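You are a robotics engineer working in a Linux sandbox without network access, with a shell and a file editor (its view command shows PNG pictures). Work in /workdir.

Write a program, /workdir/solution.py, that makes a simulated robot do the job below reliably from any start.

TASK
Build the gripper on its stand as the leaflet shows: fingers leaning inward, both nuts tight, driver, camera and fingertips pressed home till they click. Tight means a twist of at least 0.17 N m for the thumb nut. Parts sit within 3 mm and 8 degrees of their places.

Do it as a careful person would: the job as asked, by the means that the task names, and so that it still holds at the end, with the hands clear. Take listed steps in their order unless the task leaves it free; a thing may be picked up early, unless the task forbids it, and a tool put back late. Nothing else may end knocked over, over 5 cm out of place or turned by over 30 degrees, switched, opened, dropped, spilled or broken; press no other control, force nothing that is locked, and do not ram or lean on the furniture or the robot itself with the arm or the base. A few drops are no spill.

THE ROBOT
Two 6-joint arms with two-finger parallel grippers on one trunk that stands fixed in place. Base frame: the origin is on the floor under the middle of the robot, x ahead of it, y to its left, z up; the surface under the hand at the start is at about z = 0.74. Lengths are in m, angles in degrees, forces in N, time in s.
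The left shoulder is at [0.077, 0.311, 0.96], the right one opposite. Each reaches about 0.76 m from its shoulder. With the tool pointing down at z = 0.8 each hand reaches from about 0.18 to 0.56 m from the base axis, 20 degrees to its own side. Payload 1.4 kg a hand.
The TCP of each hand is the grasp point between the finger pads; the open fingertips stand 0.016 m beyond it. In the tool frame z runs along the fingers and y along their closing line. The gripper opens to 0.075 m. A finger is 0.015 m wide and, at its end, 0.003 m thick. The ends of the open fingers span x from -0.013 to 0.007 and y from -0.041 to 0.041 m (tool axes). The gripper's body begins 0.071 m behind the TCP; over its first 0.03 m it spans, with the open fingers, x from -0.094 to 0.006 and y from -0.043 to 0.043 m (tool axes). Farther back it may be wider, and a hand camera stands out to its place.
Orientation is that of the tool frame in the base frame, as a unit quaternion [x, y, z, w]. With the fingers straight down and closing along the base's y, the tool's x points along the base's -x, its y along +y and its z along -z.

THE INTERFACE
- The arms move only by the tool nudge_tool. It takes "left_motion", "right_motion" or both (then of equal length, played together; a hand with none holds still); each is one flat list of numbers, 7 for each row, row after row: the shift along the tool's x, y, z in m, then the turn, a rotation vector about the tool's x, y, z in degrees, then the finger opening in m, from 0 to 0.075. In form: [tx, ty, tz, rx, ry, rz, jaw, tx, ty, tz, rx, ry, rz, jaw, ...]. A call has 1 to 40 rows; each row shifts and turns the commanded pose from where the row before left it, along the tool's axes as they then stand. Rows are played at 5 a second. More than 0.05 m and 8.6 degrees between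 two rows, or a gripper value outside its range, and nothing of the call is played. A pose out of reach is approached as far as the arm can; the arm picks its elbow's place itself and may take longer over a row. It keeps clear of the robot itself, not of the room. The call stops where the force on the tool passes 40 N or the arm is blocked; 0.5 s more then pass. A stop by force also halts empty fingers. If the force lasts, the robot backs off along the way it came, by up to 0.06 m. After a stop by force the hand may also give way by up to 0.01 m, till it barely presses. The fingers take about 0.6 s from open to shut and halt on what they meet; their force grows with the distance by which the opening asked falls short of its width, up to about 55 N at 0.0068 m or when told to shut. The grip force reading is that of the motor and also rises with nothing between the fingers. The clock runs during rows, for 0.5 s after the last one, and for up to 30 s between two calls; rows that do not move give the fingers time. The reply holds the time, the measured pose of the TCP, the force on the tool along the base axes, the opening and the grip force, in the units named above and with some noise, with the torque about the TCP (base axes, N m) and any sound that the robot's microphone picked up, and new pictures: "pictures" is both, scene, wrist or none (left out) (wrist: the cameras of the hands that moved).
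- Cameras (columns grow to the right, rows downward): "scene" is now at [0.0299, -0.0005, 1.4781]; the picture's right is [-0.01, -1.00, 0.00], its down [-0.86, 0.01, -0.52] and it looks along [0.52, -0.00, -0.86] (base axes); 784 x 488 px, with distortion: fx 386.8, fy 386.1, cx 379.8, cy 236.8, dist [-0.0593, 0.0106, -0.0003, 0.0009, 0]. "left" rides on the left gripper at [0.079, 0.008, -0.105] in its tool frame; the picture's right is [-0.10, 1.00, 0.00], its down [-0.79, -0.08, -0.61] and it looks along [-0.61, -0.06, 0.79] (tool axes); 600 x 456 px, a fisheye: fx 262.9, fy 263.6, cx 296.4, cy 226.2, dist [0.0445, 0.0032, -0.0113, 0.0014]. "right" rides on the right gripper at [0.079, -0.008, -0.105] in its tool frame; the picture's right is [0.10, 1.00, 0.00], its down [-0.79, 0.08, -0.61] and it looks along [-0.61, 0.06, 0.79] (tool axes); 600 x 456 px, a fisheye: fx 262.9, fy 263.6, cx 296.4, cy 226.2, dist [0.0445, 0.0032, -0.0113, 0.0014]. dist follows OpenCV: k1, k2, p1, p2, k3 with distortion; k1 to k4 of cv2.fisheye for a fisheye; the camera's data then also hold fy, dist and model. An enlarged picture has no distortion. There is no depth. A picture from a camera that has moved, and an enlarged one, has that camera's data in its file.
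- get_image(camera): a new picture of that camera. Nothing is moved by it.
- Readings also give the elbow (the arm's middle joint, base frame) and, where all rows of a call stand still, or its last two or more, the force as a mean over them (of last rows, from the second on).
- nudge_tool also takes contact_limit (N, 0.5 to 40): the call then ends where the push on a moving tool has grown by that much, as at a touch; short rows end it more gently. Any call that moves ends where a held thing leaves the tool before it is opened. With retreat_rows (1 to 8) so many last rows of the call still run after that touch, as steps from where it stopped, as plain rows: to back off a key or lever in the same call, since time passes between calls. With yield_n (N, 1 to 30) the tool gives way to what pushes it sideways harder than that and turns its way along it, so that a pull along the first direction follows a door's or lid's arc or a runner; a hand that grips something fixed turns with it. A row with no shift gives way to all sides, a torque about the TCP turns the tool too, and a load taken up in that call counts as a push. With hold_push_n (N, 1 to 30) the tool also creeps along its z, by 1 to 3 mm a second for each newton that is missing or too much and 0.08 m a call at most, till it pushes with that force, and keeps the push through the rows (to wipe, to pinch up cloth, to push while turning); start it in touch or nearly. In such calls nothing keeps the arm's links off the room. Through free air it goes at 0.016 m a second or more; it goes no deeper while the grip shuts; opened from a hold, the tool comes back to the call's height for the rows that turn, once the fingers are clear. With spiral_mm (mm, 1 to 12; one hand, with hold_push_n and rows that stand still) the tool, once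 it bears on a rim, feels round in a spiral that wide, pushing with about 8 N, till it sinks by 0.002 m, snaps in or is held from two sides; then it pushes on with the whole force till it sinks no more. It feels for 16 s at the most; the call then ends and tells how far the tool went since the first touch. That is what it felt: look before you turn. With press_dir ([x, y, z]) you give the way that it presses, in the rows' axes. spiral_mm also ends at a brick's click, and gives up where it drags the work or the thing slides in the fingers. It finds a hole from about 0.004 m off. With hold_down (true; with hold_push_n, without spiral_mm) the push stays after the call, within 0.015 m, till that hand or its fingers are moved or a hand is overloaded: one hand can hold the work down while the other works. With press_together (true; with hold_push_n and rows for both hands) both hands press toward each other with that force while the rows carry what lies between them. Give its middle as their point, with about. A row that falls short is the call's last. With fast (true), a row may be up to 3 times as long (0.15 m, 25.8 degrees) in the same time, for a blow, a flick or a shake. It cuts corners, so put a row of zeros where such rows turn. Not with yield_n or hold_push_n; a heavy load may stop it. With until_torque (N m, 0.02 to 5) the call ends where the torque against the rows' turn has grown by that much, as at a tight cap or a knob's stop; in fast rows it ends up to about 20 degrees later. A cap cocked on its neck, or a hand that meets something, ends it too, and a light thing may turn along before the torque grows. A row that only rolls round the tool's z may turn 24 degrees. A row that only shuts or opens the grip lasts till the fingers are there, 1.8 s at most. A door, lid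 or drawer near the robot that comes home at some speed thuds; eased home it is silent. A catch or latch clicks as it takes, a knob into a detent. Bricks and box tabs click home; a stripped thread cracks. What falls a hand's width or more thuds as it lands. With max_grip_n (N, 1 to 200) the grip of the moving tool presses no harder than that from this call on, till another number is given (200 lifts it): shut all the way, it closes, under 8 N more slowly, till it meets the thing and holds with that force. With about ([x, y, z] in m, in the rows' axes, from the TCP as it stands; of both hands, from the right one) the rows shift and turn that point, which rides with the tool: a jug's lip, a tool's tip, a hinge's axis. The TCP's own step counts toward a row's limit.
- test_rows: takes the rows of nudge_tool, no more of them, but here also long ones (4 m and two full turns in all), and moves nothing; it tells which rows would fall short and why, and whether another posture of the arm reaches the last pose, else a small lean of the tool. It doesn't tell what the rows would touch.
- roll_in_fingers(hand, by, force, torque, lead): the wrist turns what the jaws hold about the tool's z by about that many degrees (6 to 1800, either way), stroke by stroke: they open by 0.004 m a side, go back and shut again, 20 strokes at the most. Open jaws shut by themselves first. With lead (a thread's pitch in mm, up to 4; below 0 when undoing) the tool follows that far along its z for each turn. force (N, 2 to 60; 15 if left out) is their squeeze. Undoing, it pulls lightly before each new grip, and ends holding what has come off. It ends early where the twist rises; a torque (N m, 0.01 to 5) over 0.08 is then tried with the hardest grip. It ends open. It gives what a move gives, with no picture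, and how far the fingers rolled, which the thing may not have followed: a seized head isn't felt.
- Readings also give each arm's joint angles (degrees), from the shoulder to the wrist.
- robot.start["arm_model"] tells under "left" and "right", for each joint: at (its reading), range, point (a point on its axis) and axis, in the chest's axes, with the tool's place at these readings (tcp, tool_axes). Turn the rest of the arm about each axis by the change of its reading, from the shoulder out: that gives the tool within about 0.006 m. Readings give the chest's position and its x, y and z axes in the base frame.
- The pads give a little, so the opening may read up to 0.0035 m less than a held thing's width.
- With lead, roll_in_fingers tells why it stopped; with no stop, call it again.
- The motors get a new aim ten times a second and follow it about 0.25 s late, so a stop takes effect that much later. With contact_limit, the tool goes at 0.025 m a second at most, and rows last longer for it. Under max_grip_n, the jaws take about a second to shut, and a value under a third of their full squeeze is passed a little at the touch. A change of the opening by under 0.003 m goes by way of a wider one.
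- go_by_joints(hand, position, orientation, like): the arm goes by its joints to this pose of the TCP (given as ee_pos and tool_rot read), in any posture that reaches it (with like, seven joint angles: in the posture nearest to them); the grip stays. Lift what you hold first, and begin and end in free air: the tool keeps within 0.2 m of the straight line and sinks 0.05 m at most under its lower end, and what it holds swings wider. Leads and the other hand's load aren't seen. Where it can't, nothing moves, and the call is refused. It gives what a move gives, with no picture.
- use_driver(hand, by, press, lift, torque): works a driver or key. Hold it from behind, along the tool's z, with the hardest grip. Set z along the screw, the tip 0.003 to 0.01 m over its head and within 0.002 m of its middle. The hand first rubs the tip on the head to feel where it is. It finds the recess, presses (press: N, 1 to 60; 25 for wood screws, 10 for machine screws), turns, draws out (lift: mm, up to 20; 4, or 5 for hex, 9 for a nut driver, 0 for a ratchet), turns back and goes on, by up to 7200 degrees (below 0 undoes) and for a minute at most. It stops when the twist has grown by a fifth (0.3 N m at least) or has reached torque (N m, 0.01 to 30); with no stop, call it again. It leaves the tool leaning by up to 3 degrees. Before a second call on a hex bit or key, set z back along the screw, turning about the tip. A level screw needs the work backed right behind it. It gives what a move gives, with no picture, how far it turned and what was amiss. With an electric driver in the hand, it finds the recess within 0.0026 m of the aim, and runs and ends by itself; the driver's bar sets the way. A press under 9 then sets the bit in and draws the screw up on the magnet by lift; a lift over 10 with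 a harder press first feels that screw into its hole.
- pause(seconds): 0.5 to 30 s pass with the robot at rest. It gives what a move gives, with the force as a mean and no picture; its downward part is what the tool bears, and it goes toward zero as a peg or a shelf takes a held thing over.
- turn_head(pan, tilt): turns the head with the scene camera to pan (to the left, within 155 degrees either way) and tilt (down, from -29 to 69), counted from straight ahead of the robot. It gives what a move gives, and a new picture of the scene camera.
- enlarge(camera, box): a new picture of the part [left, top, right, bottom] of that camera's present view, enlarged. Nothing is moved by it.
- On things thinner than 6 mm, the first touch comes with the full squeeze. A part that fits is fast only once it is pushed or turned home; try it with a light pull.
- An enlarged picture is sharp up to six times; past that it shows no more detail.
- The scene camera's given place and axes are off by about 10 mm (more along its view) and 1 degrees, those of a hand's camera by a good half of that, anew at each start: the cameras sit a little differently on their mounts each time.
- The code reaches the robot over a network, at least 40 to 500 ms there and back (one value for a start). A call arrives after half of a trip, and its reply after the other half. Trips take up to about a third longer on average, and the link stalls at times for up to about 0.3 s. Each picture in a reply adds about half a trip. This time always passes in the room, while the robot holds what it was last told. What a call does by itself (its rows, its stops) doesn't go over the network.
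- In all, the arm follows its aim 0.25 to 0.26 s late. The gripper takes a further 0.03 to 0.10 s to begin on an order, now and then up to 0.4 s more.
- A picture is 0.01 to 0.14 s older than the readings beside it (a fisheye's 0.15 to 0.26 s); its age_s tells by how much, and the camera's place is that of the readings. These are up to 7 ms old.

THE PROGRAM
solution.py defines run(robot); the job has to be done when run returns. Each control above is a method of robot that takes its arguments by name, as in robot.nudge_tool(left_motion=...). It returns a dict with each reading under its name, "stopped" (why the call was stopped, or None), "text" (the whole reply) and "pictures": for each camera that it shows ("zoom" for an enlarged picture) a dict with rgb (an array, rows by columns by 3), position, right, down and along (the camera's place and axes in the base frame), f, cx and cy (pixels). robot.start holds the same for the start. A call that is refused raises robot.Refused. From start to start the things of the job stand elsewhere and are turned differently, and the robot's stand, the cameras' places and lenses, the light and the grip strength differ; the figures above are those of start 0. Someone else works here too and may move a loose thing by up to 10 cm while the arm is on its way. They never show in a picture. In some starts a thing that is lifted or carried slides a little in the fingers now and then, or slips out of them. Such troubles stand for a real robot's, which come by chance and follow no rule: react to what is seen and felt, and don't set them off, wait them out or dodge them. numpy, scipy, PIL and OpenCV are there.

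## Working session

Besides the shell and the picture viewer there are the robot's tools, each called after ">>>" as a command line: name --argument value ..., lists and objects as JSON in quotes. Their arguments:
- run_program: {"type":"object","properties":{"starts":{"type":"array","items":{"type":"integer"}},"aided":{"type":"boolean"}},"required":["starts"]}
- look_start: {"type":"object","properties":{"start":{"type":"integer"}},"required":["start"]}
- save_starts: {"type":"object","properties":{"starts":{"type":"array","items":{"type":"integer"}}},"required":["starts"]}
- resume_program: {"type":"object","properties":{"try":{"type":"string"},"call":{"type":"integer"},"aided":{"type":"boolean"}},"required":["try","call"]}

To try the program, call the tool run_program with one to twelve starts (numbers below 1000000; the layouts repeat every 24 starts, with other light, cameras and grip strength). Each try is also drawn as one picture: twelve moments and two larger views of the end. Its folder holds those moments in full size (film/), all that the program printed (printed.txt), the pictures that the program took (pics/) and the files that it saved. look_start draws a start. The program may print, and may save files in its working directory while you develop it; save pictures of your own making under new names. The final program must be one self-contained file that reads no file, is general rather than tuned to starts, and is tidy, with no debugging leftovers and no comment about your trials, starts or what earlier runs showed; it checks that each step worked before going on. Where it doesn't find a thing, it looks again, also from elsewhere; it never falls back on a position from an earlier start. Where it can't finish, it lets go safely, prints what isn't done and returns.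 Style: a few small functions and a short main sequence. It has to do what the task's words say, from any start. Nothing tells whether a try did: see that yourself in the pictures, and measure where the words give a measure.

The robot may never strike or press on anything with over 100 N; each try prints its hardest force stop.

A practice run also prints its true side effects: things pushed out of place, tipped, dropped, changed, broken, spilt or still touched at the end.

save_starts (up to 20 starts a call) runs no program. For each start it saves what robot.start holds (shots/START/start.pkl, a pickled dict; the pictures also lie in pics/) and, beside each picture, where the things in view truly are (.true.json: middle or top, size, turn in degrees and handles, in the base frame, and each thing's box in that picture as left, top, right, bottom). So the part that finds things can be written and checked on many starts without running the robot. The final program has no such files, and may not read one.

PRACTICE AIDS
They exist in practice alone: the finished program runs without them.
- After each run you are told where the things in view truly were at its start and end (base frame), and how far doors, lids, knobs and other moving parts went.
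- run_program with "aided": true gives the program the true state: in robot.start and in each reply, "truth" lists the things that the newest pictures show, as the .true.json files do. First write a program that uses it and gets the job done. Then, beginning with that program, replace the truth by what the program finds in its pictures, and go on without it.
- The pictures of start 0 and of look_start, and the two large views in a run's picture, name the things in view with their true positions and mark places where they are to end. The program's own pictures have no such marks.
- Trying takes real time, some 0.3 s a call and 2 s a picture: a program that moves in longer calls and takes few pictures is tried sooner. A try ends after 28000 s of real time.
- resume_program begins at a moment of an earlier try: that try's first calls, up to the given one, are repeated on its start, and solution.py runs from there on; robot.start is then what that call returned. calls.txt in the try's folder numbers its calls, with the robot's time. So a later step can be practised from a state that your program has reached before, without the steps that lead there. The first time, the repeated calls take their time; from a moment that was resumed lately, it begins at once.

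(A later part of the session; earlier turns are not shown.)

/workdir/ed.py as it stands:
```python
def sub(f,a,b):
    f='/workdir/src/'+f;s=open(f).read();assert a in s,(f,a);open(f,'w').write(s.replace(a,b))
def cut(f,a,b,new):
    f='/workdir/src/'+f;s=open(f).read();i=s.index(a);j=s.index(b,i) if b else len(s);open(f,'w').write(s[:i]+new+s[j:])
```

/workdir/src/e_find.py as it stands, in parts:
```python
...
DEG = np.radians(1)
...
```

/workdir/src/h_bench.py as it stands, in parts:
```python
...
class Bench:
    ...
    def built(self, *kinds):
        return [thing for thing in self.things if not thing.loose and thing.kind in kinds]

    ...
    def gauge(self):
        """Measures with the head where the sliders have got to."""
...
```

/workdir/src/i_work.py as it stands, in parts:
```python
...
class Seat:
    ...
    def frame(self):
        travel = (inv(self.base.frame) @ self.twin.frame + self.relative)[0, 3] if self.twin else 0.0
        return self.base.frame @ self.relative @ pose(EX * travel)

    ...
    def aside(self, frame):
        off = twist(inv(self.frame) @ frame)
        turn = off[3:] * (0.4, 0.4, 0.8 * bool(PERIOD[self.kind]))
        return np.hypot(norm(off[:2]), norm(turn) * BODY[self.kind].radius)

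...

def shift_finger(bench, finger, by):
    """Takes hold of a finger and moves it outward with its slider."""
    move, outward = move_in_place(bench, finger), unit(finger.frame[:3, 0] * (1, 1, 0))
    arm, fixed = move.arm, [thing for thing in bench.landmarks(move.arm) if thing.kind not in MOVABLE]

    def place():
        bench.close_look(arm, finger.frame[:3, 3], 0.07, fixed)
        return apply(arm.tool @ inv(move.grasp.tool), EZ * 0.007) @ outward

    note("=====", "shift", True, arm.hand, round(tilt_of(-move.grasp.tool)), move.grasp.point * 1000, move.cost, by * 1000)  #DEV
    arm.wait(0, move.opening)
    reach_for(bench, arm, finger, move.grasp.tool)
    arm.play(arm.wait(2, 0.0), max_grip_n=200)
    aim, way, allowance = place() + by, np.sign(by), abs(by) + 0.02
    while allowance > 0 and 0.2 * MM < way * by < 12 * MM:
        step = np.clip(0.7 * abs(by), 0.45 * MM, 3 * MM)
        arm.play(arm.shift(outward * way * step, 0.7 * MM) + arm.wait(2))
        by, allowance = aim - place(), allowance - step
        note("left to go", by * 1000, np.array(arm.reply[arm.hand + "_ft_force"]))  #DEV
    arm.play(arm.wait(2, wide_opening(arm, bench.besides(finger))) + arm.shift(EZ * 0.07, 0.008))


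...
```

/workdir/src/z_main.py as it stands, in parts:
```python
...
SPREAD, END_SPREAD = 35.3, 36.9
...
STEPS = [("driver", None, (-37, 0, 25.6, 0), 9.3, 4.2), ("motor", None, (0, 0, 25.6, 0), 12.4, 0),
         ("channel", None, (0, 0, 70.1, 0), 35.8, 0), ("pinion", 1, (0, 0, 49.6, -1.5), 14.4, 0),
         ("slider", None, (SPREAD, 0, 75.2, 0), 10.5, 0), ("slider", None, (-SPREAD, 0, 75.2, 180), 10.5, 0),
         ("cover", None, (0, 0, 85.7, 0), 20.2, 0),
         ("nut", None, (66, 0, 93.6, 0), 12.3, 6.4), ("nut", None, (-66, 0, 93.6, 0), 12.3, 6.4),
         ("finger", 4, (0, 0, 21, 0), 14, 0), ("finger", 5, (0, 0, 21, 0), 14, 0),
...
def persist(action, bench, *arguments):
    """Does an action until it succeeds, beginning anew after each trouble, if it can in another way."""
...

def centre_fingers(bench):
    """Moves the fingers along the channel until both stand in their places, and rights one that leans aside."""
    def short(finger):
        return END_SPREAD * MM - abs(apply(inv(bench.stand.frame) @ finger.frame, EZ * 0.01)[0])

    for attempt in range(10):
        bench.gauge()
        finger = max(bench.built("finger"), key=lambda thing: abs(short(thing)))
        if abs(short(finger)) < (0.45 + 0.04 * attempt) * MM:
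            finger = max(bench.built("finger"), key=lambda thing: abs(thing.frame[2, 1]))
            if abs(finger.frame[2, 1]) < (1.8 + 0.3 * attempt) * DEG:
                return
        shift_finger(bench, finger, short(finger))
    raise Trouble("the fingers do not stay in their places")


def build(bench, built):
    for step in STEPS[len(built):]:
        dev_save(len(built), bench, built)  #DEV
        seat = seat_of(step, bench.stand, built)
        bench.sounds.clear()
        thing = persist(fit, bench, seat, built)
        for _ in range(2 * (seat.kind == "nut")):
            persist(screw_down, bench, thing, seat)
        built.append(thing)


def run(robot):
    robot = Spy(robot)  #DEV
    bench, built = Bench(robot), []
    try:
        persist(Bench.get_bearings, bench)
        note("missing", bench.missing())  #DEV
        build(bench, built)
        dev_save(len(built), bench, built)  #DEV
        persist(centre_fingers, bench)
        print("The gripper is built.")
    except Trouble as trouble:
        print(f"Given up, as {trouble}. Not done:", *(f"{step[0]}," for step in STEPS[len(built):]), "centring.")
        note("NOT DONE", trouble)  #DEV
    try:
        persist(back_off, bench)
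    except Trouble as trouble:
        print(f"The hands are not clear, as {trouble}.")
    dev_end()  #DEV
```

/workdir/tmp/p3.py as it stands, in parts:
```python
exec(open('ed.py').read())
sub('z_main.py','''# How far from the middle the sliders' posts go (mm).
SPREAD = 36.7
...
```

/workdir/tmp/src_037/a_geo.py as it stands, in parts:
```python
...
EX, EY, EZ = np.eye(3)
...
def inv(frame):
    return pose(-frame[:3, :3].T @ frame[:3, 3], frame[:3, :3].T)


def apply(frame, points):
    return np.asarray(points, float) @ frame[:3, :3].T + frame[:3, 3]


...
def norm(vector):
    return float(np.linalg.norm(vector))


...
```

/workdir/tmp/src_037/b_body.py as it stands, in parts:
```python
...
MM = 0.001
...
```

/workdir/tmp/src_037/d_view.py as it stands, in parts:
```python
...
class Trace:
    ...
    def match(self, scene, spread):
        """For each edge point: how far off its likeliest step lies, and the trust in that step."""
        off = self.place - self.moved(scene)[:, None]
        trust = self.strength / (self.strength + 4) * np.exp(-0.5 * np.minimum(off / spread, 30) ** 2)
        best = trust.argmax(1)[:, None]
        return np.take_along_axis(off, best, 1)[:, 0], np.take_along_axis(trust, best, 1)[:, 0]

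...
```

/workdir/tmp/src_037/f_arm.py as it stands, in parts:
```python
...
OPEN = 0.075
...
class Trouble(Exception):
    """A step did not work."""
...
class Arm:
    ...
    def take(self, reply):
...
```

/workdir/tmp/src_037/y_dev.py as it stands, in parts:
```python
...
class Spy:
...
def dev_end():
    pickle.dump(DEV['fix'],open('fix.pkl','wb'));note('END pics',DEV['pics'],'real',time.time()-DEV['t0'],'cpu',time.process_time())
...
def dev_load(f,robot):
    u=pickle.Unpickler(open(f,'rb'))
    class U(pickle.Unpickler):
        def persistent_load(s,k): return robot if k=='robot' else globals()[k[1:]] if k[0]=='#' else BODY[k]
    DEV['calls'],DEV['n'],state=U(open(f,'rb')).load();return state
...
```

```bash
cd /workdir && cat > endlog.py <<'E'
import glob,re,sys
for d in sorted(glob.glob(f'runs/{sys.argv[1]}_*')):
    ck=glob.glob(d+'/ck_14_*');n=int(ck[0].split('_')[-1][:-4]) if ck else 0
    print('==',d,n);line=''
    for l in open(d+'/out.txt'):
        m=re.match(r'\[(\d+) (\d+)s\] +(.*)',l)
        if not m or int(m[1])<=n: continue
        b=m[3];v=re.findall(r'-?\d+\.\d*',b)
        if b.startswith('gauge'): line+=f' g({v[2]} y{v[3]} r{v[5]} l{v[6]})'
        elif b.startswith('riders'): print('  ',line,' '.join(re.findall(r'(?:fp|sr)\S+|true',b)));line=''
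        elif b.startswith('====='): line+=f'SHIFT {b.split()[3][0]} {v[-1]}:'
        elif b.startswith('left'): line+=f' {float(v[0]):.1f}'
E
python endlog.py 038; python st.py 038_start144 038_start146 038_start145 038_start142 | cut -c1-1100
```

```text
== runs/038_start142 531
    g(-0.44 y-0.12 r0.18 l-3.88) g(-0.93 y-0.12 r0.06 l-2.1) fp-20.2 fp+18.8 sr-15.8 sr+16.6 true fp-19.7 fp+19.3 sr+16.3
   SHIFT r 2.64: 1.7 0.8 0.6 0.4 0.2 0.1 g(-0.38 y-0.14 r0.15 l-3.92) g(1.82 y-0.57 r0.12 l-3.96) fp-21.0 fp+18.8 sr-18.9 sr+16.7 true fp-20.3 fp+19.7 sr+16.7
   SHIFT r 2.19: 1.6 1.6 1.6 1.6 1.6 1.5 1.4 1.3 1.0 0.7 0.4 0.0 g(1.25 y0.5 r0.16 l-3.18) g(1.79 y-0.55 r0.21 l-4.) fp-20.9 fp+21.2 sr-18.9 sr+18.2 true fp-20.7 fp+21.3 sr+18.3
== runs/038_start143 537
    g(-0.79 y-0.75 r-0.13 l-4.03) g(0.64 y-0.09 r-0.23 l-0.3) fp-23.6 fp+18.3 sr-17.0 sr+16.3 true fp-24.0 fp+18.0 sr+15.0
   SHIFT r 2.60: 2.6 2.6 2.6 2.5 2.1 1.7 1.4 1.1 0.3 0.1 g(1.71 y0.26 r-0.14 l-2.91) g(0.49 y-0.23 r-0.3 l-4.01) fp-19.6 fp+22.0 sr-17.6 sr+18.6 true fp-20.0 fp+22.0 sr+18.0
   SHIFT l 1.32: 1.4 1.4 1.4 1.5 1.5 1.4 1.2 1.0 0.9 0.7 0.5 0.4 0.2 0.0 g(1.49 y0.29 r-0.18 l-4.11) g(1.57 y-1.01 r-0.13 l-1.73) fp-23.1 fp+20.5 sr-18.2 sr+18.6 true fp-23.0 fp+20.0 sr+18.0
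== runs/038_start144 638
    g(-0.51 y0.89 r-0.32 l-4.13) g(0.85 y0.34 r0.32 l-0.55) fp-23.6 fp+18.5 sr-17.3 sr+16.6 true fp-24.0 fp+18.0 sr-17.0 sr+16.0
   SHIFT r 2.32: 2.5 2.4 2.5 2.4 1.9 1.0 0.2 0.0 g(1.75 y0.98 r-0.32 l-3.35) g(0.61 y0.24 r0.43 l-3.88) fp-19.9 fp+21.6 sr-17.7 sr+18.7 true fp-20.0 fp+22.0 sr-17.0 sr+18.0
   SHIFT l 1.19: 1.2 1.2 1.2 0.9 0.2 -0.5 g(1.69 y1. r-0.35 l-4.19) g(2.17 y-0.78 r0.49 l-3.94) fp-21.4 fp+20.6 sr-19.2 sr+18.8 true fp-21.0 fp+21.0 sr-19.0 sr+18.0
== runs/038_start145 538
    g(-0.81 y0.28 r0.25 l-4.32) g(-1.53 y-0.73 r-0.41 l-0.09) fp-21.7 fp+18.0 sr-14.8 sr+16.3 true fp-21.0 fp+18.0 sr+16.0
   SHIFT r 3.13: 2.9 1.5 0.5 0.3 -0.0 g(-0.81 y0.29 r0.25 l-4.32) g(1.76 y-0.7 r-0.06 l-0.53) fp-24.5 fp+18.0 sr-18.2 sr+16.3 true fp-24.0 fp+18.0 sr+16.0
   SHIFT r 2.64: 2.5 2.5 2.4 0.3 -0.1 g(1.99 y0.54 r0.18 l-4.23) g(1.52 y-0.78 r-0. l-2.78) fp-21.9 fp+20.9 sr-18.4 sr+19.1 true fp-21.0 fp+21.0 sr+19.0
== runs/038_start146 665
    g(0.69 y0.81 r0.24 l-4.05) g(3.43 y0.02 r-0.11 l-0.52) fp-26.2 fp+19.8 sr-19.8 sr+17.8 true fp-25.0 fp+21.0 sr+18.0
   SHIFT l -1.80: -1.4 -1.3 -1.1 -1.0 -0.8 -0.3 0.6 g(0.64 y0.77 r0.16 l-4.12) g(0.87 y-1.16 r-0.04 l-4.06) fp-20.0 fp+19.7 sr-18.0 sr+17.7 true fp-19.3 fp+20.7 sr+17.7
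   SHIFT r 1.17: 1.2 1.3 0.9 0.9 0.8 0.8 0.8 0.7 0.6 0.5 0.3 0.1 g(1.6 y0.6 r0.11 l-3.81) g(0.88 y-1.19 r-0.08 l-4.04) fp-20.0 fp+20.9 sr-18.0 sr+18.7 true fp-19.3 fp+21.7 sr+18.7
   SHIFT l 0.93: 1.0 1.0 1.1 1.0 1.0 0.9 0.8 0.6 0.5 0.3 -0.1 g(1.58 y0.64 r0.08 l-4.16) g(1.68 y-0.78 r-0.1 l-4.09) fp-20.7 fp+20.6 sr-18.8 sr+18.7 true fp-20.3 fp+20.7 sr+18.7
== runs/038_start147 609
    g(1.16 y-0.36 r0.19 l-3.93) g(2.67 y-0.21 r-0.2 l-3.86) fp-21.9 fp+20.4 sr-19.7 sr+18.2 true fp-22.0 fp+20.0 sr+18.0
   SHIFT r -0.87: -1.0 -1.0 -1.0 -1.0 -1.0 -1.0 -1.0 -0.9 -0.9 -0.9 -0.8 -0.2 g(1.18 y-0.38 r0.14 l-4.) g(1.42 y-1.09 r-0.03 l-3.98) fp-20.6 fp+20.3 sr-18.5 sr+18.3 true fp-21.0 fp+20.0 sr+18.0
   SHIFT r 0.63: 0.7 0.7 0.7 0.7 0.7 0.7 0.6 0.6 0.5 0.4 0.3 0.1 g(1.63 y-0.13 r-0.04 l-4.05) g(1.43 y-1.08 r-0. l-4.09) fp-20.5 fp+20.7 sr-18.5 sr+18.7 true fp-20.0 fp+21.0 sr+18.0
== runs/038_start148 524
    g(0.31 y0.95 r0.21 l-4.15) g(-1.01 y-0.13 r0.63 l0.03) fp-22.3 fp+19.3 sr-15.3 sr+17.4 true fp-21.7 fp+19.3 sr+16.5
   SHIFT l 2.61: 2.6 2.2 1.9 1.4 1.0 0.5 0.0 g(0.27 y0.95 r0.19 l-4.13) g(1.81 y-0.68 r0.62 l0.68) fp-25.8 fp+19.3 sr-18.0 sr+17.4 true fp-25.0 fp+19.6 sr-17.9 sr+16.7
   SHIFT l 1.55: 1.5 1.4 1.1 0.3 0.2 g(1.76 y0.97 r0.16 l-4.41) g(1.73 y-0.74 r0.67 l-0.74) fp-24.3 fp+20.5 sr-18.2 sr+18.9 true fp-23.6 fp+21.0 sr-17.9 sr+18.1
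== runs/038_start149 509
    g(-3.41 y-0.22 r-0.42 l-3.84) g(-3.87 y-0.1 r-0.13 l-1.46) fp-17.9 fp+15.9 sr-12.7 sr+13.6 true fp-18.0 fp+16.0 sr-12.0 sr+13.0
   SHIFT r 5.55: 5.1 4.1 2.0 1.1 0.8 0.1 g(-1.89 y-0.35 r-0.45 l-3.9) g(1.77 y0.06 r-0.11 l-0.18) fp-24.9 fp+17.3 sr-18.1 sr+15.2 true fp-24.7 fp+17.3 sr+14.3
   SHIFT r 3.70: 3.7 3.6 3.5 3.3 1.8 1.5 0.2 -0.2 g(2. y0.26 r-0.4 l-2.39) g(1.41 y-0.05 r-0.01 l-2.74) fp-21.9 fp+22.8 sr-18.2 sr+18.8 true fp-22.0 fp+23.0 sr+18.0
038_start144 driL54:k2<27 ! down driver [500. 360.] 0> driL10:k1h2s1p1* motL34:k3h1s2 chalL38:k2h15s6w8<139 TROUBLE the channel does not go into its seat><140 ! down channel [500. 240.] 0><141 >> nudge_tool ['stopped in row 18 (left hand): the held thing left the tool; the commanded pose is now the measured one']><141 TROUBLE the channel slipped out of the fingers><149 ! identify channel 0.89 [494.93 240.44 747.8 ] [0. 0. 1.] ([0.505, 0.244, 0.748], 0)> chalL20:k1h1s4 pinL46:k3<173 ! down pinion [540. 280.] 0> pinL26:k2h2s3 sliL34:k2h2s2w1 sliR10:k2<226 ! down slider [ 356. -111.] 0><232 ! moved slider 98 to [ 352. -116.] tilt 0> sliL26:k1h2s2w1 covR46:k2h2s4w1 nutR30:k1h1s1ttTT nutL30:k2h2s2tTT finR54:k1h3s3 finR54:k2h3s3 fintL38:k2h2s2w2p5* fintL34:k2h1s2w1p5* camL42:k2h3s2*<622 >> nudge_tool ['heard: pop']> camL42:k1* shiR58:k2 shiL54:k2 END 2231s real 3621

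038_start146 driL30:k2h4s1* motL22:k1h1s2 chalL30:k1h8s13w10<128 TROUBLE the channel does not go into its seat><129 ! down channel [340. 80.] 0> chalR30:k1h4s9w3 pinL22:k1h4s3 sliL34:k2h1s3 sliL22:k1h2s2w2 covR26:k1h2s3w2 nutR18:k1h2s2ttttttTT nutR34:k2h1s2tttTT finR30:k1h2s3 finR34:k2h2s2w1 fintR34:k2h2s1p5* fintR38:k2h2s2p5* camL42:k1h2s1* shiL26:k2 shiR38:k2 shiL38:k2 END 2224s real 3617

038_start145 driL26:k1h3s1p1* motR18:k1h2s2 chalL38:k2h6s10w4 pinL26:k2h3s2 sliL38:k2h4s2w1 sliL50:k2h2s3 covR22:k2h4s6w5 nutR0:k1h1s2TT nutR26:k1h3s2ttt<361 >> nudge_tool ["left hand out of reach, approached as far as the arm can: row 1 (row 1: the arm can't take that pose from this pos><361 TROUBLE the arm fell short of its way>TT finR18:k1h1s2w4 finR38:k2h2s3 fintR22:k1h1s2p4* fintR30:k2h1s2w1p5* camL42:k1h6s2w2* shiR38:k2 shiR26:k3 END 1837s real 3036

038_start142 driR18:k1h3s1* motR18:k2h2s2 chalL34:k3h7s7w3 pinL26:<106 ! moved pinion 55 to [506. 127.] tilt 0><107 TROUBLE the pinion is not where it was><113 ! identify pinion 0.91 [514.65 119.66 751. ] [0. 0. 1.] ([0.506, 0.127, 0.751], 0)> pinL26:k1h1s3 sliR26:k1h4s3w3 sliL34:k2h1s2 covR22:k1<191 >> nudge_tool ['stopped in row 1 (right hand): the held thing left the tool; the commanded pose is now the measured one']><191 TROUBLE the cover slipped out of the fingers><193 ! moved cover 5 to [ 476. -422.] tilt 0><199 ! identify cover 0.99 [ 479.88 -430.16 743.95] [0. 0. 1.] ([0.476, -0.422, 0.744], 0)> covR10:k1h1s4w1 nutR0:k1h1s2tTT nutR46:k2h2s2tttTT finR22:k2h5s3 finR46:k1h3s2 fintR26:k1h2s2p4* fintR26:k2h2s1p4* camL38:k2<503 ! down camera [500. 120.] 0> camL42:k2h1s2* shiR38:k2 shiR26:k2 END 1916s real 3244
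```

```bash
cd /workdir && for r in 031 032 033 038; do python st.py $r | grep -o "chal[LR][0-9]*:[a-z0-9]*" | tr '\n' ' '; echo; done; for r in 032 033 038; do python st.py $r | grep -o "cov[LR][0-9]*:[a-z0-9]*" | tr '\n' ' '; echo; done; grep '"channel": \[((' tmp/src_033/g_plan.py; grep -n "=====\|gauge" runs/038_start149/out.txt | awk '/=====/{printf "\n%s",$4;next}{printf " %s%s",$6,($6=="["?$7:"")}' | tail -12 | cut -c1-120; cat rng.sh
```

```text
chalL38:k3h2s5w1 chalL42:k2h2s5 chalL10:k1 chalR10:k2h6s8w2 chalL22: chalL22:k1h1s5w2 chalL22: chalL18:k1h3s4w2 chalL30:k2h7s11w8 chalR46:k1h3s4w2 chalR30:k2h1s5w1 chalL10:k2h2s5w1 chalL34:k2h4s7w6 chalL18:k2h4s6w3 chalL38:k2h6s5w1 
chalL10:k1h2s5w2 chalL22:k2h4s5w2 chalL30:k2h1s5 chalL38:k2h2s5 chalL30:k1h2s5w3 chalL10:k2 chalR22:k2h5s6w3 
chalL10:k2h2s5 chalR26:k2h4s8w2 chalL38:k2h6s5w3 chalL26: chalL26:k1h6s6w6 chalL34:k2 chalL34:k1h7s7w4 chalL0:k3 chalL34:k2h2s6w3 chalR30:k2h1s4w2 chalL10:k2 chalR34:k1h3s6w1 chalL38:k2 chalL34:k1h6s8w5 chalL10: chalR18:k1h2s5 chalL22:k2h1s6w2 chalL22:k3h2s5 
chalL34:k3h7s7w3 chalL18:k3h9s8w2 chalL38:k2h15s6w8 chalL20:k1h1s4 chalL38:k2h6s10w4 chalL30:k1h8s13w10 chalR30:k1h4s9w3 chalL46:k2h2s5 chalL10:k1h4s5w1 chalR26:k2h3s5 
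covL18:k2h2s3 covL46:k2h3s3 covR30:k1h2s3 covR22:k2h2s3 covR26:k2h4s4w2 covR18:k2h4s3 
covL18:k1h3s3 covR0:k2h2s3 covR22:k1h3s3w1 covR10:k2h3s4w2 covR22:k2h4s5w3 covR0:k2h3s3w1 covR18:k1h9s10w7 covR10:k2h2s6w3 covR22:k2h3s3w2 covR0:k2h3s3w1 covR38:k2h3s4 covR30:k2h6s5w4 
covR22:k1 covR10:k1h1s4w1 covR18:k1h2s4w1 covR46:k2h2s4w1 covR22:k2h4s6w5 covR26:k1h2s3w2 covR18:k2h2s3 covL18:k1h4s3 covR0:k2h2s3 
    "channel": [((x, 0, 10), ACROSS_Y, 55.7, (x / 20) ** 2) for x in (0, 18, -18, 36, -36, 60, -60)],
slider [-3.8 [-3.81 [-5.16
cover [-3.87 [-5.1 [-3.87 [-5.09
nut [-3.91 [-5.07 [-3.87 [-5.09
nut [-3.88 [-5.1 [-3.88 [-5.08
finger [-8.78 [-5.08 [-3.79 [-5.07
finger [-3.78 [1.27 [-3.77 [-4.69
fingertip [-3.1 [-4.69 [-3.16 [-4.69
fingertip [-3.38 [-3.79 [-3.38 [-3.88
camera [-3.38 [-3.89
camera [-3.4 [-3.88 [-3.41 [-3.87
shift [-1.89 [1.77
shift [2. [1.41
#!/bin/bash
# rng.sh run from to pattern
awk -v a=$2 -v b=$3 '{n=substr($1,2)+0} n>=a && n<=b' runs/$1/out.txt | grep -E "${4:-.}" | sed -E 's/ lag \[[^]]*\]//; s/^\[([0-9]+) [0-9]+s\]/\1/; s/ q 0.*//; s/([0-9]\.[0-9])[0-9]( |\])/\1\2/g; s/\[ /[/g; s/ \]/]/g' | cut -c1-${W:-150} | head -${N:-60}
```

```bash
cd /workdir && for s in 144 146; do echo == $s; awk '/===== channel/{p=1} /TROUBLE/{if(p)exit} p' runs/038_start$s/out.txt | grep "=====\|put \|hold\|held wide" | sed 's/lag.*\] b/b/' | cut -c1-135; done
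```

```text
== 144
[70 188s] ===== channel True left 38 [ 0. 0. 11.] 55.70 3.13 skew 0.00
[74 205s] hold [ 1.43 -0.12 -0.83 -0.05 0.22 -0.03] -0.00
[78 218s] put 0 [-4.27 2.52 43.16] [1.28 1.21 0.73] b 36 F [ 6.4 -2.9 -0.3] q 0.84
[80 222s] put 1 [ 0.97 0.31 42.78] [-0.02 -0.31 0.08] b 37 F [ 0.1 0. -0.8] q 0.86
[82 226s] put 1 [-0.16 -0.13 39.32] [-0.15 -0.1 -0.03] b 37 F [-2. 0.6 -0.4] q 0.86
[84 228s] put 2 [ 0.14 -0.03 32.84] [-0.18 -0.1 -0.07] b 38 F [-4.4 1.6 -0.3] q 0.82
[85 231s] put 2 [-0.26 -0.92 23.45] [-0.21 0.08 -0.05] b 40 F [-3. 0.7 0. ] q 0.82
[87 233s] held wide 0.66 [ 0.99 0.07 -0.67] [0.21 0.92 0.12] -0.01 132.35
[87 233s] put 2 [ 0.36 0.63 21.68] [-0.34 0.14 -0.24] b 41 F [ 5.1 1.8 11. ] q 0.78
[89 239s] put 3 [ 0.24 0.86 21.72] [-0.21 -0.2 -0.27] b 42 F [1.1 3.2 4.3] q 0.80
[91 245s] put 3 [-0.04 1.44 21.63] [-0.3 -0.5 -0.27] b 43 F [6.5 1.2 7.6] q 0.82
[94 251s] put 1 [-1.4 -3.85 36.73] [ 0.21 0.43 -0.24] b 39 F [ 2.5 -0.7 0.3] q 0.81
[96 255s] put 1 [-1.55 2.64 34.9 ] [0.02 0.44 0.22] b 39 F [ 7.7 -2.1 -1.8] q 0.83
[98 258s] put 1 [ 0.93 1.08 40.65] [ 0.18 -0.37 0.25] b 40 F [ 6.2 -2.5 -1. ] q 0.85
[100 262s] put 1 [ 0.91 1.41 42.46] [0.13 0. 0.34] b 38 F [-10.3 1.8 -1.6] q 0.86
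[102 266s] put 1 [ 0.62 -0.2 37.21] [ 0.06 -0.17 -0.03] b 39 F [ 4. -2.7 -0.2] q 0.86
[104 269s] put 2 [ 0.47 -0.61 35.92] [-0.13 -0.33 -0.06] b 40 F [ 8.9 -2.3 4.2] q 0.84
[106 274s] held wide 0.62 [ 0.38 0.01 -0.12] [0.13 0.71 0.15] -0.17 97.30
[106 274s] put 3 [ 2.96 0.32 35.79] [-0.19 -0.9 -1.04] b 40 F [-6.5 1.6 -0.4] q 0.86
[108 280s] put 3 [ 1.53 -0.05 35.93] [ 0. -1.28 -0.7 ] b 43 F [-11.4 2.5 -3.4] q 0.80
[111 285s] put 1 [-3.34 -1.83 36.69] [ 0.12 0.19 -0.11] b 42 F [ 6.6 -2.2 -0.6] q 0.83
[113 289s] put 1 [ 0.37 2.79 42.78] [-0.1 -0.11 0.28] b 40 F [-9.8 2.5 -1.3] q 0.85
[115 293s] put 1 [ 0.77 0.47 41.74] [ 0.03 -0.14 0.21] b 40 F [-0.2 -0.7 0.2] q 0.86
[117 296s] put 2 [ 0.26 0.32 35.98] [-0.24 -0.18 0.15] b 41 F [-3.3 0.4 3.9] q 0.84
[119 301s] held wide 0.57 [ 0.62 0.03 -0.07] [ 0.04 0.69 -0.12] -0.21 65.05
[119 301s] put 3 [ 4.71 0. 35.67] [-0.24 -1. -0.53] b 41 F [ 3.6 -0.5 4. ] q 0.82
[121 307s] put 3 [ 3.62 -0.55 35.78] [ 0.02 -1.96 -0.8 ] b 44 F [10. -0.5 4.2] q 0.85
[124 312s] put 1 [-4.52 -3.67 36.11] [-0.32 0.03 -0.71] b 44 F [ 7.4 -3.3 0.3] q 0.82
[126 316s] put 1 [ 1.43 3.4 40.6 ] [ 0.25 -0.24 0.22] b 42 F [-11.5 3. -2.9] q 0.84
[128 320s] put 1 [-0.23 1.91 40.39] [ 0.71 -0.04 0.26] b 42 F [ 0.8 -0.2 0.3] q 0.83
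[130 324s] put 1 [-0.79 1.08 38.44] [0.12 0.14 0.19] b 42 F [-9.1 1.3 -2.4] q 0.84
[132 327s] held wide 0.61 [-0.1 -0.02 0.03] [-0.04 -0.01 0.03] 0.04 84.05
[132 327s] put 1 [ 0.42 0.16 39.33] [-0.11 -0.19 -0.04] b 42 F [-3.2 0.5 -1.1] q 0.83
[134 331s] put 2 [ 1.07 -0.59 35.86] [-0.32 -0.5 -0.13] b 42 F [-6.4 1.5 3.5] q 0.83
[136 337s] put 3 [ 3.14 -0.48 35.82] [-0.18 -0.95 -0.37] b 43 F [ 5.3 -1.8 4.6] q 0.82
[138 342s] held wide 0.47 [ 0.37 0.22 -0.01] [0.1 0.63 0.11] -0.12 10.35
[138 342s] put 3 [ 1.91 -0.86 35.51] [-0.45 -1.39 -0.98] b 45 F [2.7 0. 2.3] q 0.84
== 146
[59 136s] ===== channel True left 30 [ 0. 0. 11.] 55.70 1.40 skew 0.00
[62 150s] hold [ 0.37 -0.29 -2.58 -0.23 0.46 0.15] 0.10
[65 161s] put 0 [-4.2 2.21 49.05] [0.53 0.87 0.8 ] b 45 F [-0.5 0. 1.1] q 0.77
[67 165s] put 1 [-0.52 0.42 35.56] [0.23 0.33 0.02] b 46 F [ 3.6 -3. -0.9] q 0.74
[69 167s] put 2 [-0.32 0.56 33.93] [0.3 0.27 0.05] b 47 F [-5.9 2.1 -1.4] q 0.73
[70 170s] put 2 [-0.33 0.74 29.73] [0.08 0.33 0.02] b 47 F [ 1.9 -1.5 -0.3] q 0.73
[72 172s] put 2 [ 0.58 0.34 22.68] [ 0.05 -0.02 -0.02] b 49 F [-1. 0.1 1.2] q 0.74
[74 177s] put 3 [ 0.63 -0.33 21.74] [ 0.08 -0.28 -0.23] b 50 F [ 3.7 -1.8 4.7] q 0.73
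[76 183s] put 3 [ 0.82 -0.3 21.69] [-0.05 -0.09 -0.19] b 50 F [-4.3 2.1 2.8] q 0.68
[79 189s] put 1 [-1.45 -0.22 38.9 ] [ 0.48 0.08 -0.04] b 48 F [-8.4 3.7 -3.3] q 0.61
[81 193s] put 1 [ 0.88 0.44 39.51] [-0.36 0.08 0.14] b 47 F [-0.2 -1.4 1. ] q 0.74
[83 197s] put 1 [-0.51 0.17 35.96] [-0.25 0.06 0.04] b 48 F [-0.6 -0.7 -2.3] q 0.73
[85 200s] put 2 [ 0.46 0.38 33.82] [-0.34 -0.28 -0.02] b 49 F [ 0.7 -0.6 -0.1] q 0.73
[86 202s] put 2 [ 0.2 0.38 30.11] [-0.35 -0.28 -0.02] b 50 F [ 2.9 -1.5 -0.9] q 0.73
[88 204s] put 2 [ 0.3 0.43 23.82] [-0.36 -0.39 -0.01] b 51 F [-0.7 0.1 0.1] q 0.69
[90 210s] put 3 [ 0.12 0.21 23.45] [-0.32 0.02 -0.51] b 50 F [-0.8 0.6 -0.3] q 0.64
[92 215s] put 3 [-0.03 0.83 22.44] [-0.43 -0.11 -0.44] b 50 F [-4.7 1.8 -1.3] q 0.71
[95 221s] put 1 [ 0.11 0.02 37.99] [-0.22 0.03 0.08] b 48 F [ 1.1 -0.8 -2.2] q 0.73
[97 224s] put 2 [ 0.46 0.19 34.04] [-0.2 -0.14 -0.19] b 49 F [ 3.2 -1.5 -0.8] q 0.70
[98 226s] put 2 [-0.09 -1.15 30.86] [-0.06 -0.18 -0.26] b 49 F [ 3. -0.9 -1. ] q 0.70
[100 228s] put 2 [ 0.62 -0.27 25.18] [-0.04 -0.34 -0.28] b 50 F [0.4 0.2 0.8] q 0.64
[102 233s] put 3 [ 0.22 -0.57 23.64] [-0.3 -0.3 -0.71] b 50 F [ 3.6 -1.1 0.3] q 0.69
[104 236s] put 2 [ 0.16 0.07 21.89] [ 0.14 -0.18 -0.6 ] b 51 F [0.9 0. 6.9] q 0.71
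[106 242s] held wide 0.89 [-0.01 -0.01 -0.02] [-0. 1.96 -0.02] -0.00 240.95
[106 242s] put 3 [ 0.24 0.37 19.96] [ 1.73 0.41 -0.38] b 52 F [ 4.4 -1.4 1.6] q 0.72
[108 248s] put 3 [ 0.11 -0.26 21.46] [ 0.38 -0.13 -0.67] b 54 F [-9.5 4.5 -2.5] q 0.68
[111 254s] put 1 [-0.72 -1.17 42.53] [ 0.49 0.02 -0.14] b 51 F [ 0.6 -0.4 0.4] q 0.78
[113 257s] put 1 [-0.89 0.84 34.71] [0.13 0.18 0.05] b 52 F [ 4.1 -2.5 -1.6] q 0.75
[115 261s] put 1 [ 0.35 0.9 38.86] [-0.22 -0.4 0.17] b 52 F [ 1.9 -0.8 0.7] q 0.76
[117 264s] put 2 [ 0.22 0.35 33.11] [-0.36 0.01 -0.14] b 52 F [-7.5 3. -2. ] q 0.72
[119 267s] put 2 [ 0.62 0.09 26.34] [-0.42 -0.12 -0.11] b 53 F [-1.6 1.2 0.8] q 0.69
[121 272s] put 3 [ 0.16 -0.48 22.66] [-0.17 -0.16 -0.59] b 54 F [ 0.8 -0.4 -2. ] q 0.70
[123 275s] put 2 [-0. -1.33 19.07] [-1.16 0.06 -0.51] b 54 F [-1.2 2.1 4.6] q 0.58
[125 281s] put 3 [ 0.14 -0.65 20.67] [-1.07 -0.44 -0.48] b 54 F [ 2.8 -0.6 1.1] q 0.68
[127 286s] put 3 [ 0.19 -0.81 20.75] [-1. -0.31 -0.48] b 54 F [-0.1 2.1 0.2] q 0.66
```

```bash
cd /workdir && awk '/===== pinion/{p=1} /===== cover/{exit} p' runs/038_start149/out.txt | grep "=====\|put \|SEAT\|gauge\|held wide" | sed 's/lag.*\] b/b/' | cut -c1-135; cat > solution.py <<'E'
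def run(robot):
    def z(r): return [(t['centre'],t['tilt']) for t in r.get('truth') or [] if 'channel' in t['name']]
    r=robot.nudge_tool(left_motion=[0,0,0,0,0,0,0.0],pictures='wrist');print(z(r))
    r=robot.nudge_tool(left_motion=[0,0,0,0,0,0,0.068]*3,pictures='wrist');print(z(r),[l for l in r['text'].split('\n') if 'heard' in l])
    r=robot.nudge_tool(left_motion=[0,0,0,0,0,0,0.068]*5,pictures='wrist');print(z(r))
E
```

```text
[84 201s] ===== pinion True left 30 [ 0. 0. 18.5] 13.10 4.81 skew 0.00
[92 283s] held wide 0.85 [0.03 0.12 0.01] [-0.05 0.04 0.04] -0.45 107.60
[92 283s] put 0 [-2.6 1.31 24.71] [0.43 0.99 4.98] b 48 F [ 1. -2.1 1.8] q 0.75
[94 287s] put 1 [ 0.08 0.12 19.91] [-0.23 -1.18 0.08] b 52 F [ 0.6 -1.3 1.7] q 0.74
[96 290s] put 2 [ 4.73 0.34 13.75] [-0.28 -0.97 -0.17] b 50 F [-5.6 7.2 0.3] q 0.75
[98 296s] put 3 [ 4.44 0.32 13.83] [-0.42 -1.48 -0.68] b 51 F [-6.8 7.7 0.3] q 0.76
[100 301s] put 3 [-0.1 -0.5 12.54] [-0.08 -1.17 -0.63] b 53 F [-6. 6.2 -0.7] q 0.76
[102 303s] put 2 [ 0.3 -0.33 11.94] [-0.09 -1.06 -0.56] b 53 F [-6.8 6.3 1.6] q 0.77
[104 308s] put 3 [-0.66 0.22 8.56] [-0.51 -0.91 -0.83] b 53 F [-1.5 0.7 -1.5] q 0.72
[106 311s] put 2 [-0.65 0.2 4.45] [-0.52 -0.94 -0.74] b 54 F [0.4 0.5 3.5] q 0.71
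[108 316s] put 3 [-0.83 -0.5 0.41] [ 0.11 -0.84 -0.67] b 54 F [ 5.3 -5.4 1. ] q 0.59
[110 320s] SEAT [ 0.19 -0.49 -0.41] [ 0.07 -0.18 -0.61] b 51 F [-1.3 1.3 -2.6] q 0.73
[111 322s] ===== slider True right 10 [ 0. 0. 23.] 12.00 0.00 skew 0.00
[118 351s] put 0 [-0.63 -0.48 44.83] [0.71 0.16 0.34] b 67 F [-0.8 -0.9 2.1] q 0.66
[120 356s] put 1 [-2.03 0.83 12.31] [-0.35 -0.44 0.22] b 73 F [ 1.3 -1.2 2.5] q 0.62
[122 359s] put 1 [ 1.91 0.11 14.84] [-0.02 0.02 -0.02] b 71 F [-0.4 -0.2 1.5] q 0.58
[124 363s] put 1 [ 0.58 -0.15 14.28] [ 0.16 0.14 -0. ] b 71 F [ 0.7 -1.1 2.1] q 0.58
[126 366s] held wide 0.84 [-0. 0.02 0.01] [0.01 0.11 0.02] 0.05 142.55
[126 366s] put 2 [-0.31 0.79 6.28] [-0.11 0.19 0.06] b 72 F [-0.5 0. 2.6] q 0.56
[128 368s] held wide 0.79 [-0. 0.01 -0.02] [ 0.01 -0.15 0.04] -0.04 109.65
[128 368s] put 2 [-0.36 0.62 0.46] [-0.12 0.01 0. ] b 73 F [-1.4 -1.9 6.6] q 0.54
[130 374s] SEAT [-0.24 0.86 0.4 ] [ 0.01 -0.04 -0.16] b 69 F [ 1. -0.2 -4.3] q 0.61
[134 383s] gauge 0.89 170.95 [-0.62 -0.21 -0. ] [-0.3 0.13 -0.11]
[134 383s] ===== slider True left 30 [ 0. 0. 23.] 16.00 1.59 skew 0.00
[141 411s] held wide 0.84 [-0.02 0.04 -0.14] [ 0.04 -0.34 0.09] -0.31 88.75
[141 411s] put 0 [-3.47 1.29 43.58] [-0.03 0.65 0.25] b 44 F [-0.5 -1.2 1.6] q 0.72
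[143 416s] held wide 0.78 [ 0.04 0.01 -0.08] [ 0.05 -0.17 0.07] -0.25 73.65
[143 416s] put 1 [ 0.43 0.22 13.66] [ 0.35 -0.34 0.29] b 50 F [-5. 3. 0.7] q 0.67
[145 420s] put 2 [ 2.21 -0.4 10.6 ] [-0.2 -0.71 -0.05] b 50 F [-3.3 2.1 4.1] q 0.67
[147 425s] put 3 [ 4.44 -1.22 10.33] [-0.94 -1.53 -0.61] b 51 F [-7.8 6.7 3.7] q 0.71
[149 431s] put 3 [ 4.83 -1.31 10.24] [-0.97 -2.07 -1.01] b 52 F [ 5.3 -2.9 6.3] q 0.71
[152 436s] put 1 [-3.16 -0.38 13.32] [-0.45 0.08 -0.39] b 50 F [-0.9 -0.8 2. ] q 0.70
[154 440s] put 1 [-0.81 1.61 13.4 ] [ 0.36 -0.2 0.34] b 49 F [-2.9 2.1 1. ] q 0.68
[156 443s] put 1 [-0.89 0.99 13.86] [-0.23 -0. 0.09] b 49 F [-8. 5.1 -0.8] q 0.69
[158 447s] put 1 [-0.37 -0.54 13.04] [ 0.32 -0.06 -0.09] b 49 F [-5.5 2.3 0.6] q 0.69
[160 450s] put 2 [ 4.06 -1.95 10.35] [-0.36 -0.64 -0.01] b 50 F [ 3.4 -2.9 7.5] q 0.69
[162 456s] put 3 [ 2.45 -0.28 10.82] [-1.07 -1.54 -0.89] b 51 F [0. 0.7 4.1] q 0.68
[164 462s] put 3 [ 3.32 -0.16 10.68] [-0.63 -1.37 -0.76] b 50 F [ 4.5 -3.5 5.2] q 0.68
[167 466s] put 1 [-2.98 -0.37 13.85] [-0.3 -0.07 -0.14] b 50 F [-1.1 0.2 3.2] q 0.66
[169 470s] put 1 [-0.23 1.41 13.84] [-0.03 -0.11 0.12] b 49 F [-2.3 1. 2.3] q 0.69
[171 474s] held wide 0.79 [ 0.01 -0. -0.01] [-0.01 0.03 -0. ] -0.05 75.00
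[171 474s] put 1 [-1.62 0.96 11.87] [0.42 0.19 0.15] b 49 F [-1.2 0.9 1.5] q 0.75
[173 479s] put 1 [ 0.94 0.05 16.22] [-0.26 -0.25 0.01] b 48 F [-0.7 -0.2 1.3] q 0.74
[175 482s] held wide 0.80 [ 0.01 -0.01 0.02] [0.01 0.13 0.02] 0.03 74.60
[175 482s] put 2 [0.08 0.41 7.25] [-0.23 -0.08 -0.06] b 49 F [-0.3 0.8 2.8] q 0.73
[177 485s] held wide 0.79 [ 1.03 0.25 -1.39] [-0.35 -0.43 -0.07] -0.06 61.10
[177 485s] put 2 [0.06 0.98 0.99] [-0.59 -0.9 0.09] b 51 F [1.4 0.7 5.1] q 0.69
[179 491s] put 3 [ 3.68 -3.74 0.83] [-0.85 -0.93 -0.71] b 49 F [-7.1 6. 4.1] q 0.72
[181 496s] put 3 [ 3.93 -3.85 0.85] [-1.61 -1.44 -0.78] b 51 F [ 5.3 -4.9 7.3] q 0.70
[184 502s] put 1 [-3.5 3.83 10.82] [ 0.25 0.28 -0.01] b 49 F [-6.2 3.6 0.3] q 0.77
[186 506s] put 1 [ 1.3 -0.1 15.24] [-0.31 -0.43 -0.01] b 47 F [0.1 0.9 2.8] q 0.81
[188 509s] put 1 [-1.33 -0.28 12.08] [ 0.13 -0.07 0.07] b 48 F [ 2. -1.4 1.5] q 0.81
[190 513s] put 1 [ 0.41 0.18 15.91] [-0.06 -0.02 0.19] b 46 F [-0.7 -1. 1.8] q 0.81
[192 516s] held wide 0.75 [-0.01 -0.03 0.1 ] [-0.01 0.18 0.05] 0.27 66.00
[192 516s] put 2 [0.16 0.08 7.91] [ 0.06 -0.06 0.11] b 48 F [-6.9 4.2 -0.5] q 0.81
[194 519s] put 2 [ 0.93 -1.08 0.57] [-0.6 -0.12 -0.31] b 49 F [-0.6 1. 4.8] q 0.81
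[196 523s] SEAT [ 1.13 -1.09 0.5 ] [-0.3 -0.2 -0.52] b 44 F [ 1.1 -1.8 -2.4] q 0.75
[199 533s] gauge 0.91 188.30 [-3.8 0.33 0. ] [-0.22 -0.05 -0.19]
[202 538s] gauge 0.91 187.30 [-3.81 0.34 0. ] [-0.22 -0.04 -0.19]
[202 538s] gauge 0.90 151.25 [-5.16 -0.34 0. ] [-0.08 0.05 -0.44]
```

>>> resume_program --try "038_start146" --call 76 --aided true

```text
start 146: the program ran to its end; ended at 188 s after 3 calls; force stops 0; side effects: none; picture: runs/039_start146/film.png
truly, at the start (base frame, m): gear motor middle [0.519, 0.202, 0.772], turned 170.0 degrees; guide channel middle [0.311, 0.321, 0.748], turned 92.0 degrees; pinion middle [0.332, -0.038, 0.751], turned 96.0 degrees; slotted cover middle [0.341, -0.331, 0.744], turned -157.0 degrees; toothed slider middle [0.439, 0.163, 0.757], turned -2.0 degrees; gripper finger middle [0.36, -0.162, 0.774], turned -119.0 degrees; toothed slider middle [0.489, 0.426, 0.757], turned 137.0 degrees; gripper finger middle [0.384, -0.458, 0.774], turned 160.0 degrees; motor driver middle [0.568, 0.137, 0.756], turned -145.0 degrees; thumb nut middle [0.383, 0.022, 0.747], turned -120.0 degrees; rubber fingertip middle [0.503, -0.23, 0.753], turned 109.0 degrees; thumb nut middle [0.464, -0.186, 0.747], turned -163.0 degrees; rubber fingertip middle [0.491, -0.331, 0.753], turned -54.0 degrees; palm camera middle [0.608, 0.262, 0.754], turned -154.0 degrees
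truly, at the end (base frame, m): gear motor middle [0.486, 0.0, 0.798], turned 110.0 degrees; guide channel middle [0.486, 0.0, 0.84], turned 90.0 degrees; pinion middle [0.332, -0.038, 0.751], turned 96.0 degrees; slotted cover middle [0.341, -0.331, 0.744], turned -157.0 degrees; toothed slider middle [0.439, 0.163, 0.757], turned -2.0 degrees; gripper finger middle [0.36, -0.162, 0.774], turned -119.0 degrees; gripper finger middle [0.384, -0.458, 0.774], turned 160.0 degrees; motor driver middle [0.485, 0.037, 0.783], turned -90.0 degrees; thumb nut middle [0.383, 0.022, 0.747], turned -120.0 degrees; rubber fingertip middle [0.503, -0.23, 0.753], turned 109.0 degrees; thumb nut middle [0.464, -0.186, 0.747], turned -163.0 degrees; rubber fingertip middle [0.491, -0.331, 0.753], turned -54.0 degrees; palm camera middle [0.608, 0.262, 0.754], turned -154.0 degrees; leaflet middle [0.718, -0.04, 0.873], turned -92.0 degrees
[([0.486, 0.0, 0.84], 0)]
[([0.486, 0.0, 0.84], 1)] []
[([0.486, 0.0, 0.84], 1)]
```

>>> resume_program --try "038_start144" --call 91 --aided true

```text
start 144: the program ran to its end; ended at 250 s after 3 calls; force stops 0; side effects: none; picture: runs/040_start144/film.png
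truly, at the start (base frame, m): gear motor middle [0.664, 0.273, 0.772], turned 158.0 degrees; guide channel middle [0.423, 0.511, 0.748], turned -128.0 degrees; pinion middle [0.714, 0.276, 0.751], turned 86.0 degrees; slotted cover middle [0.408, -0.27, 0.744], turned -122.0 degrees; toothed slider middle [0.416, -0.042, 0.757], turned -105.0 degrees; gripper finger middle [0.626, 0.002, 0.774], turned -11.0 degrees; toothed slider middle [0.414, 0.276, 0.757], turned -69.0 degrees; gripper finger middle [0.548, -0.194, 0.774], turned 81.0 degrees; motor driver middle [0.778, 0.337, 0.756], turned -62.0 degrees; thumb nut middle [0.305, -0.227, 0.747], turned -98.0 degrees; rubber fingertip middle [0.325, -0.055, 0.753], turned -108.0 degrees; thumb nut middle [0.354, 0.17, 0.747], turned 103.0 degrees; rubber fingertip middle [0.474, -0.152, 0.753], turned -136.0 degrees; palm camera middle [0.613, 0.176, 0.754], turned 26.0 degrees
truly, at the end (base frame, m): gear motor middle [0.536, 0.05, 0.798], turned 99.0 degrees; guide channel middle [0.535, 0.05, 0.84], turned 90.0 degrees; pinion middle [0.714, 0.276, 0.751], turned 86.0 degrees; slotted cover middle [0.408, -0.27, 0.744], turned -122.0 degrees; toothed slider middle [0.416, -0.042, 0.757], turned -105.0 degrees; gripper finger middle [0.626, 0.002, 0.774], turned -11.0 degrees; toothed slider middle [0.414, 0.276, 0.757], turned -69.0 degrees; gripper finger middle [0.548, -0.194, 0.774], turned 81.0 degrees; motor driver middle [0.535, 0.087, 0.783], turned -90.0 degrees; thumb nut middle [0.305, -0.227, 0.747], turned -98.0 degrees; rubber fingertip middle [0.325, -0.055, 0.753], turned -108.0 degrees; thumb nut middle [0.354, 0.17, 0.747], turned 103.0 degrees; rubber fingertip middle [0.474,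 -0.152, 0.753], turned -136.0 degrees; palm camera middle [0.613, 0.176, 0.754], turned 26.0 degrees; leaflet middle [0.86, -0.017, 0.873], turned -93.0 degrees
[([0.535, 0.05, 0.84], 0)]
[([0.535, 0.05, 0.84], 0)] []
[([0.535, 0.05, 0.84], 0)]
```

```bash
cd /workdir && cat > tmp/p4.py <<'E'
exec(open('ed.py').read())
cut('z_main.py','def centre_fingers(bench):','def build(bench, built):','''def spread_out(bench, kind, spread, tolerance):
    """Moves the sliders or the fingers along the channel until both stand in place, and rights one that leans aside."""
    def short(thing):
        return spread * MM - abs(apply(inv(bench.stand.frame) @ thing.frame, EZ * 0.01)[0])

    for attempt in range(10):
        bench.gauge()
        worst = max(bench.built(kind), key=lambda thing: abs(short(thing)))
        if abs(short(worst)) < (tolerance + 0.04 * attempt) * MM:
            worst = max(bench.built(kind), key=lambda thing: abs(thing.frame[2, 1]))
            if abs(worst.frame[2, 1]) < (1.8 + 0.3 * attempt) * DEG:
                return
        slide(bench, worst, short(worst))
    raise Trouble(f"the {kind}s do not stay in their places")


''')
sub('z_main.py','''        built.append(thing)
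''','''        if seat.twin:
            persist(spread_out, bench, "slider", SPREAD, 2.3)
        built.append(thing)
''')
sub('z_main.py','persist(centre_fingers, bench)','persist(spread_out, bench, "finger", END_SPREAD, 0.45)')
f='/workdir/src/i_work.py';s=open(f).read();i=s.index('def shift_finger');j=s.index('# -----',i)
b=s[i:j].replace('shift_finger','slide').replace('"""Takes hold of a finger and moves it outward with its slider."""','DOC').replace('finger','thing').replace('DOC','"""Takes hold of a slider, or of the finger on it, and moves it outward by that much."""')
open(f,'w').write(s[:i]+b+s[j:])
E
python tmp/p4.py; cat mkr.sh; ls runs/038_start14[3789]/ck_6*; grep -n "centre_fingers\|shift_finger" src/*.py mkr.sh; grep -h "gauge" runs/03[238]_*/out.txt | awk '$5>100 && $4>0.84' | sed 's/.*\] \[//; s/^ *//' | awk '{v=$1<0?-$1:$1; if(v>1.0)print v}' | sort -n | uniq -c | tail
```

```text
#!/bin/bash
# mkr.sh checkpoint nsteps : resume build from a checkpoint
cd /workdir; cat src/[a-z]_*.py > solution.py; cat >> solution.py <<EOT

def run(robot):
    robot=Spy(robot);bench,built=dev_load('/workdir/$1',robot)
    for t in bench.things: t.__dict__.setdefault('stops',0)
    for a in bench.arms:
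        a.take(robot.start);a.command=a.reading;a.anchored=False;a.jaw=min(a.width,OPEN)
    del STEPS[len(built)+$2:]
    try: build(bench,built)
    except Trouble as t: print('NOT DONE',t)
    persist(back_off,bench);dev_end()
EOT
runs/038_start143/ck_6_192.pkl
runs/038_start147/ck_6_154.pkl
runs/038_start148/ck_6_197.pkl
runs/038_start149/ck_6_199.pkl
      1 1.2
```

```bash
cd /workdir && sed -i 's/^def slide(bench/def shift_along(bench/' src/i_work.py && sed -i 's/        slide(bench, worst/        shift_along(bench, worst/' src/z_main.py && cat src/[a-z]_*.py > solution.py && cat >> solution.py <<'E'

def run(robot):
    import glob
    robot=Spy(robot);best=None
    for f in glob.glob('/workdir/runs/038_start14[3789]/ck_6_*'):
        b,_=dev_load(f,robot);d=sum(norm(np.array(a.reply[a.hand+'_ee_pos'])-robot.start[a.hand+'_ee_pos']) for a in b.arms)+abs(max(a.reply['time'] for a in b.arms)-robot.start['time'])/100
        if best is None or d<best[0]: best=(d,f)
    print(best);bench,built=dev_load(best[1],robot)
    for a in bench.arms:
        a.take(robot.start);a.command=a.reading;a.anchored=False;a.jaw=min(a.width,OPEN)
    del STEPS[len(built)+1:]
    try:
        if '149' not in best[1]: persist(spread_out,bench,'slider',SPREAD+(4 if '147' in best[1] else -4),2.3)
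        persist(spread_out,bench,'slider',SPREAD,2.3)
        build(bench,built)
    except Trouble as t: print('NOT DONE',t)
    persist(back_off,bench);dev_end()
E
sed -n '197,200p' runs/038_start149/calls.txt
```

```text
197 531.8 s nudge_tool
198 532.9 s turn_head
199 533.7 s enlarge
200 536.1 s turn_head
```

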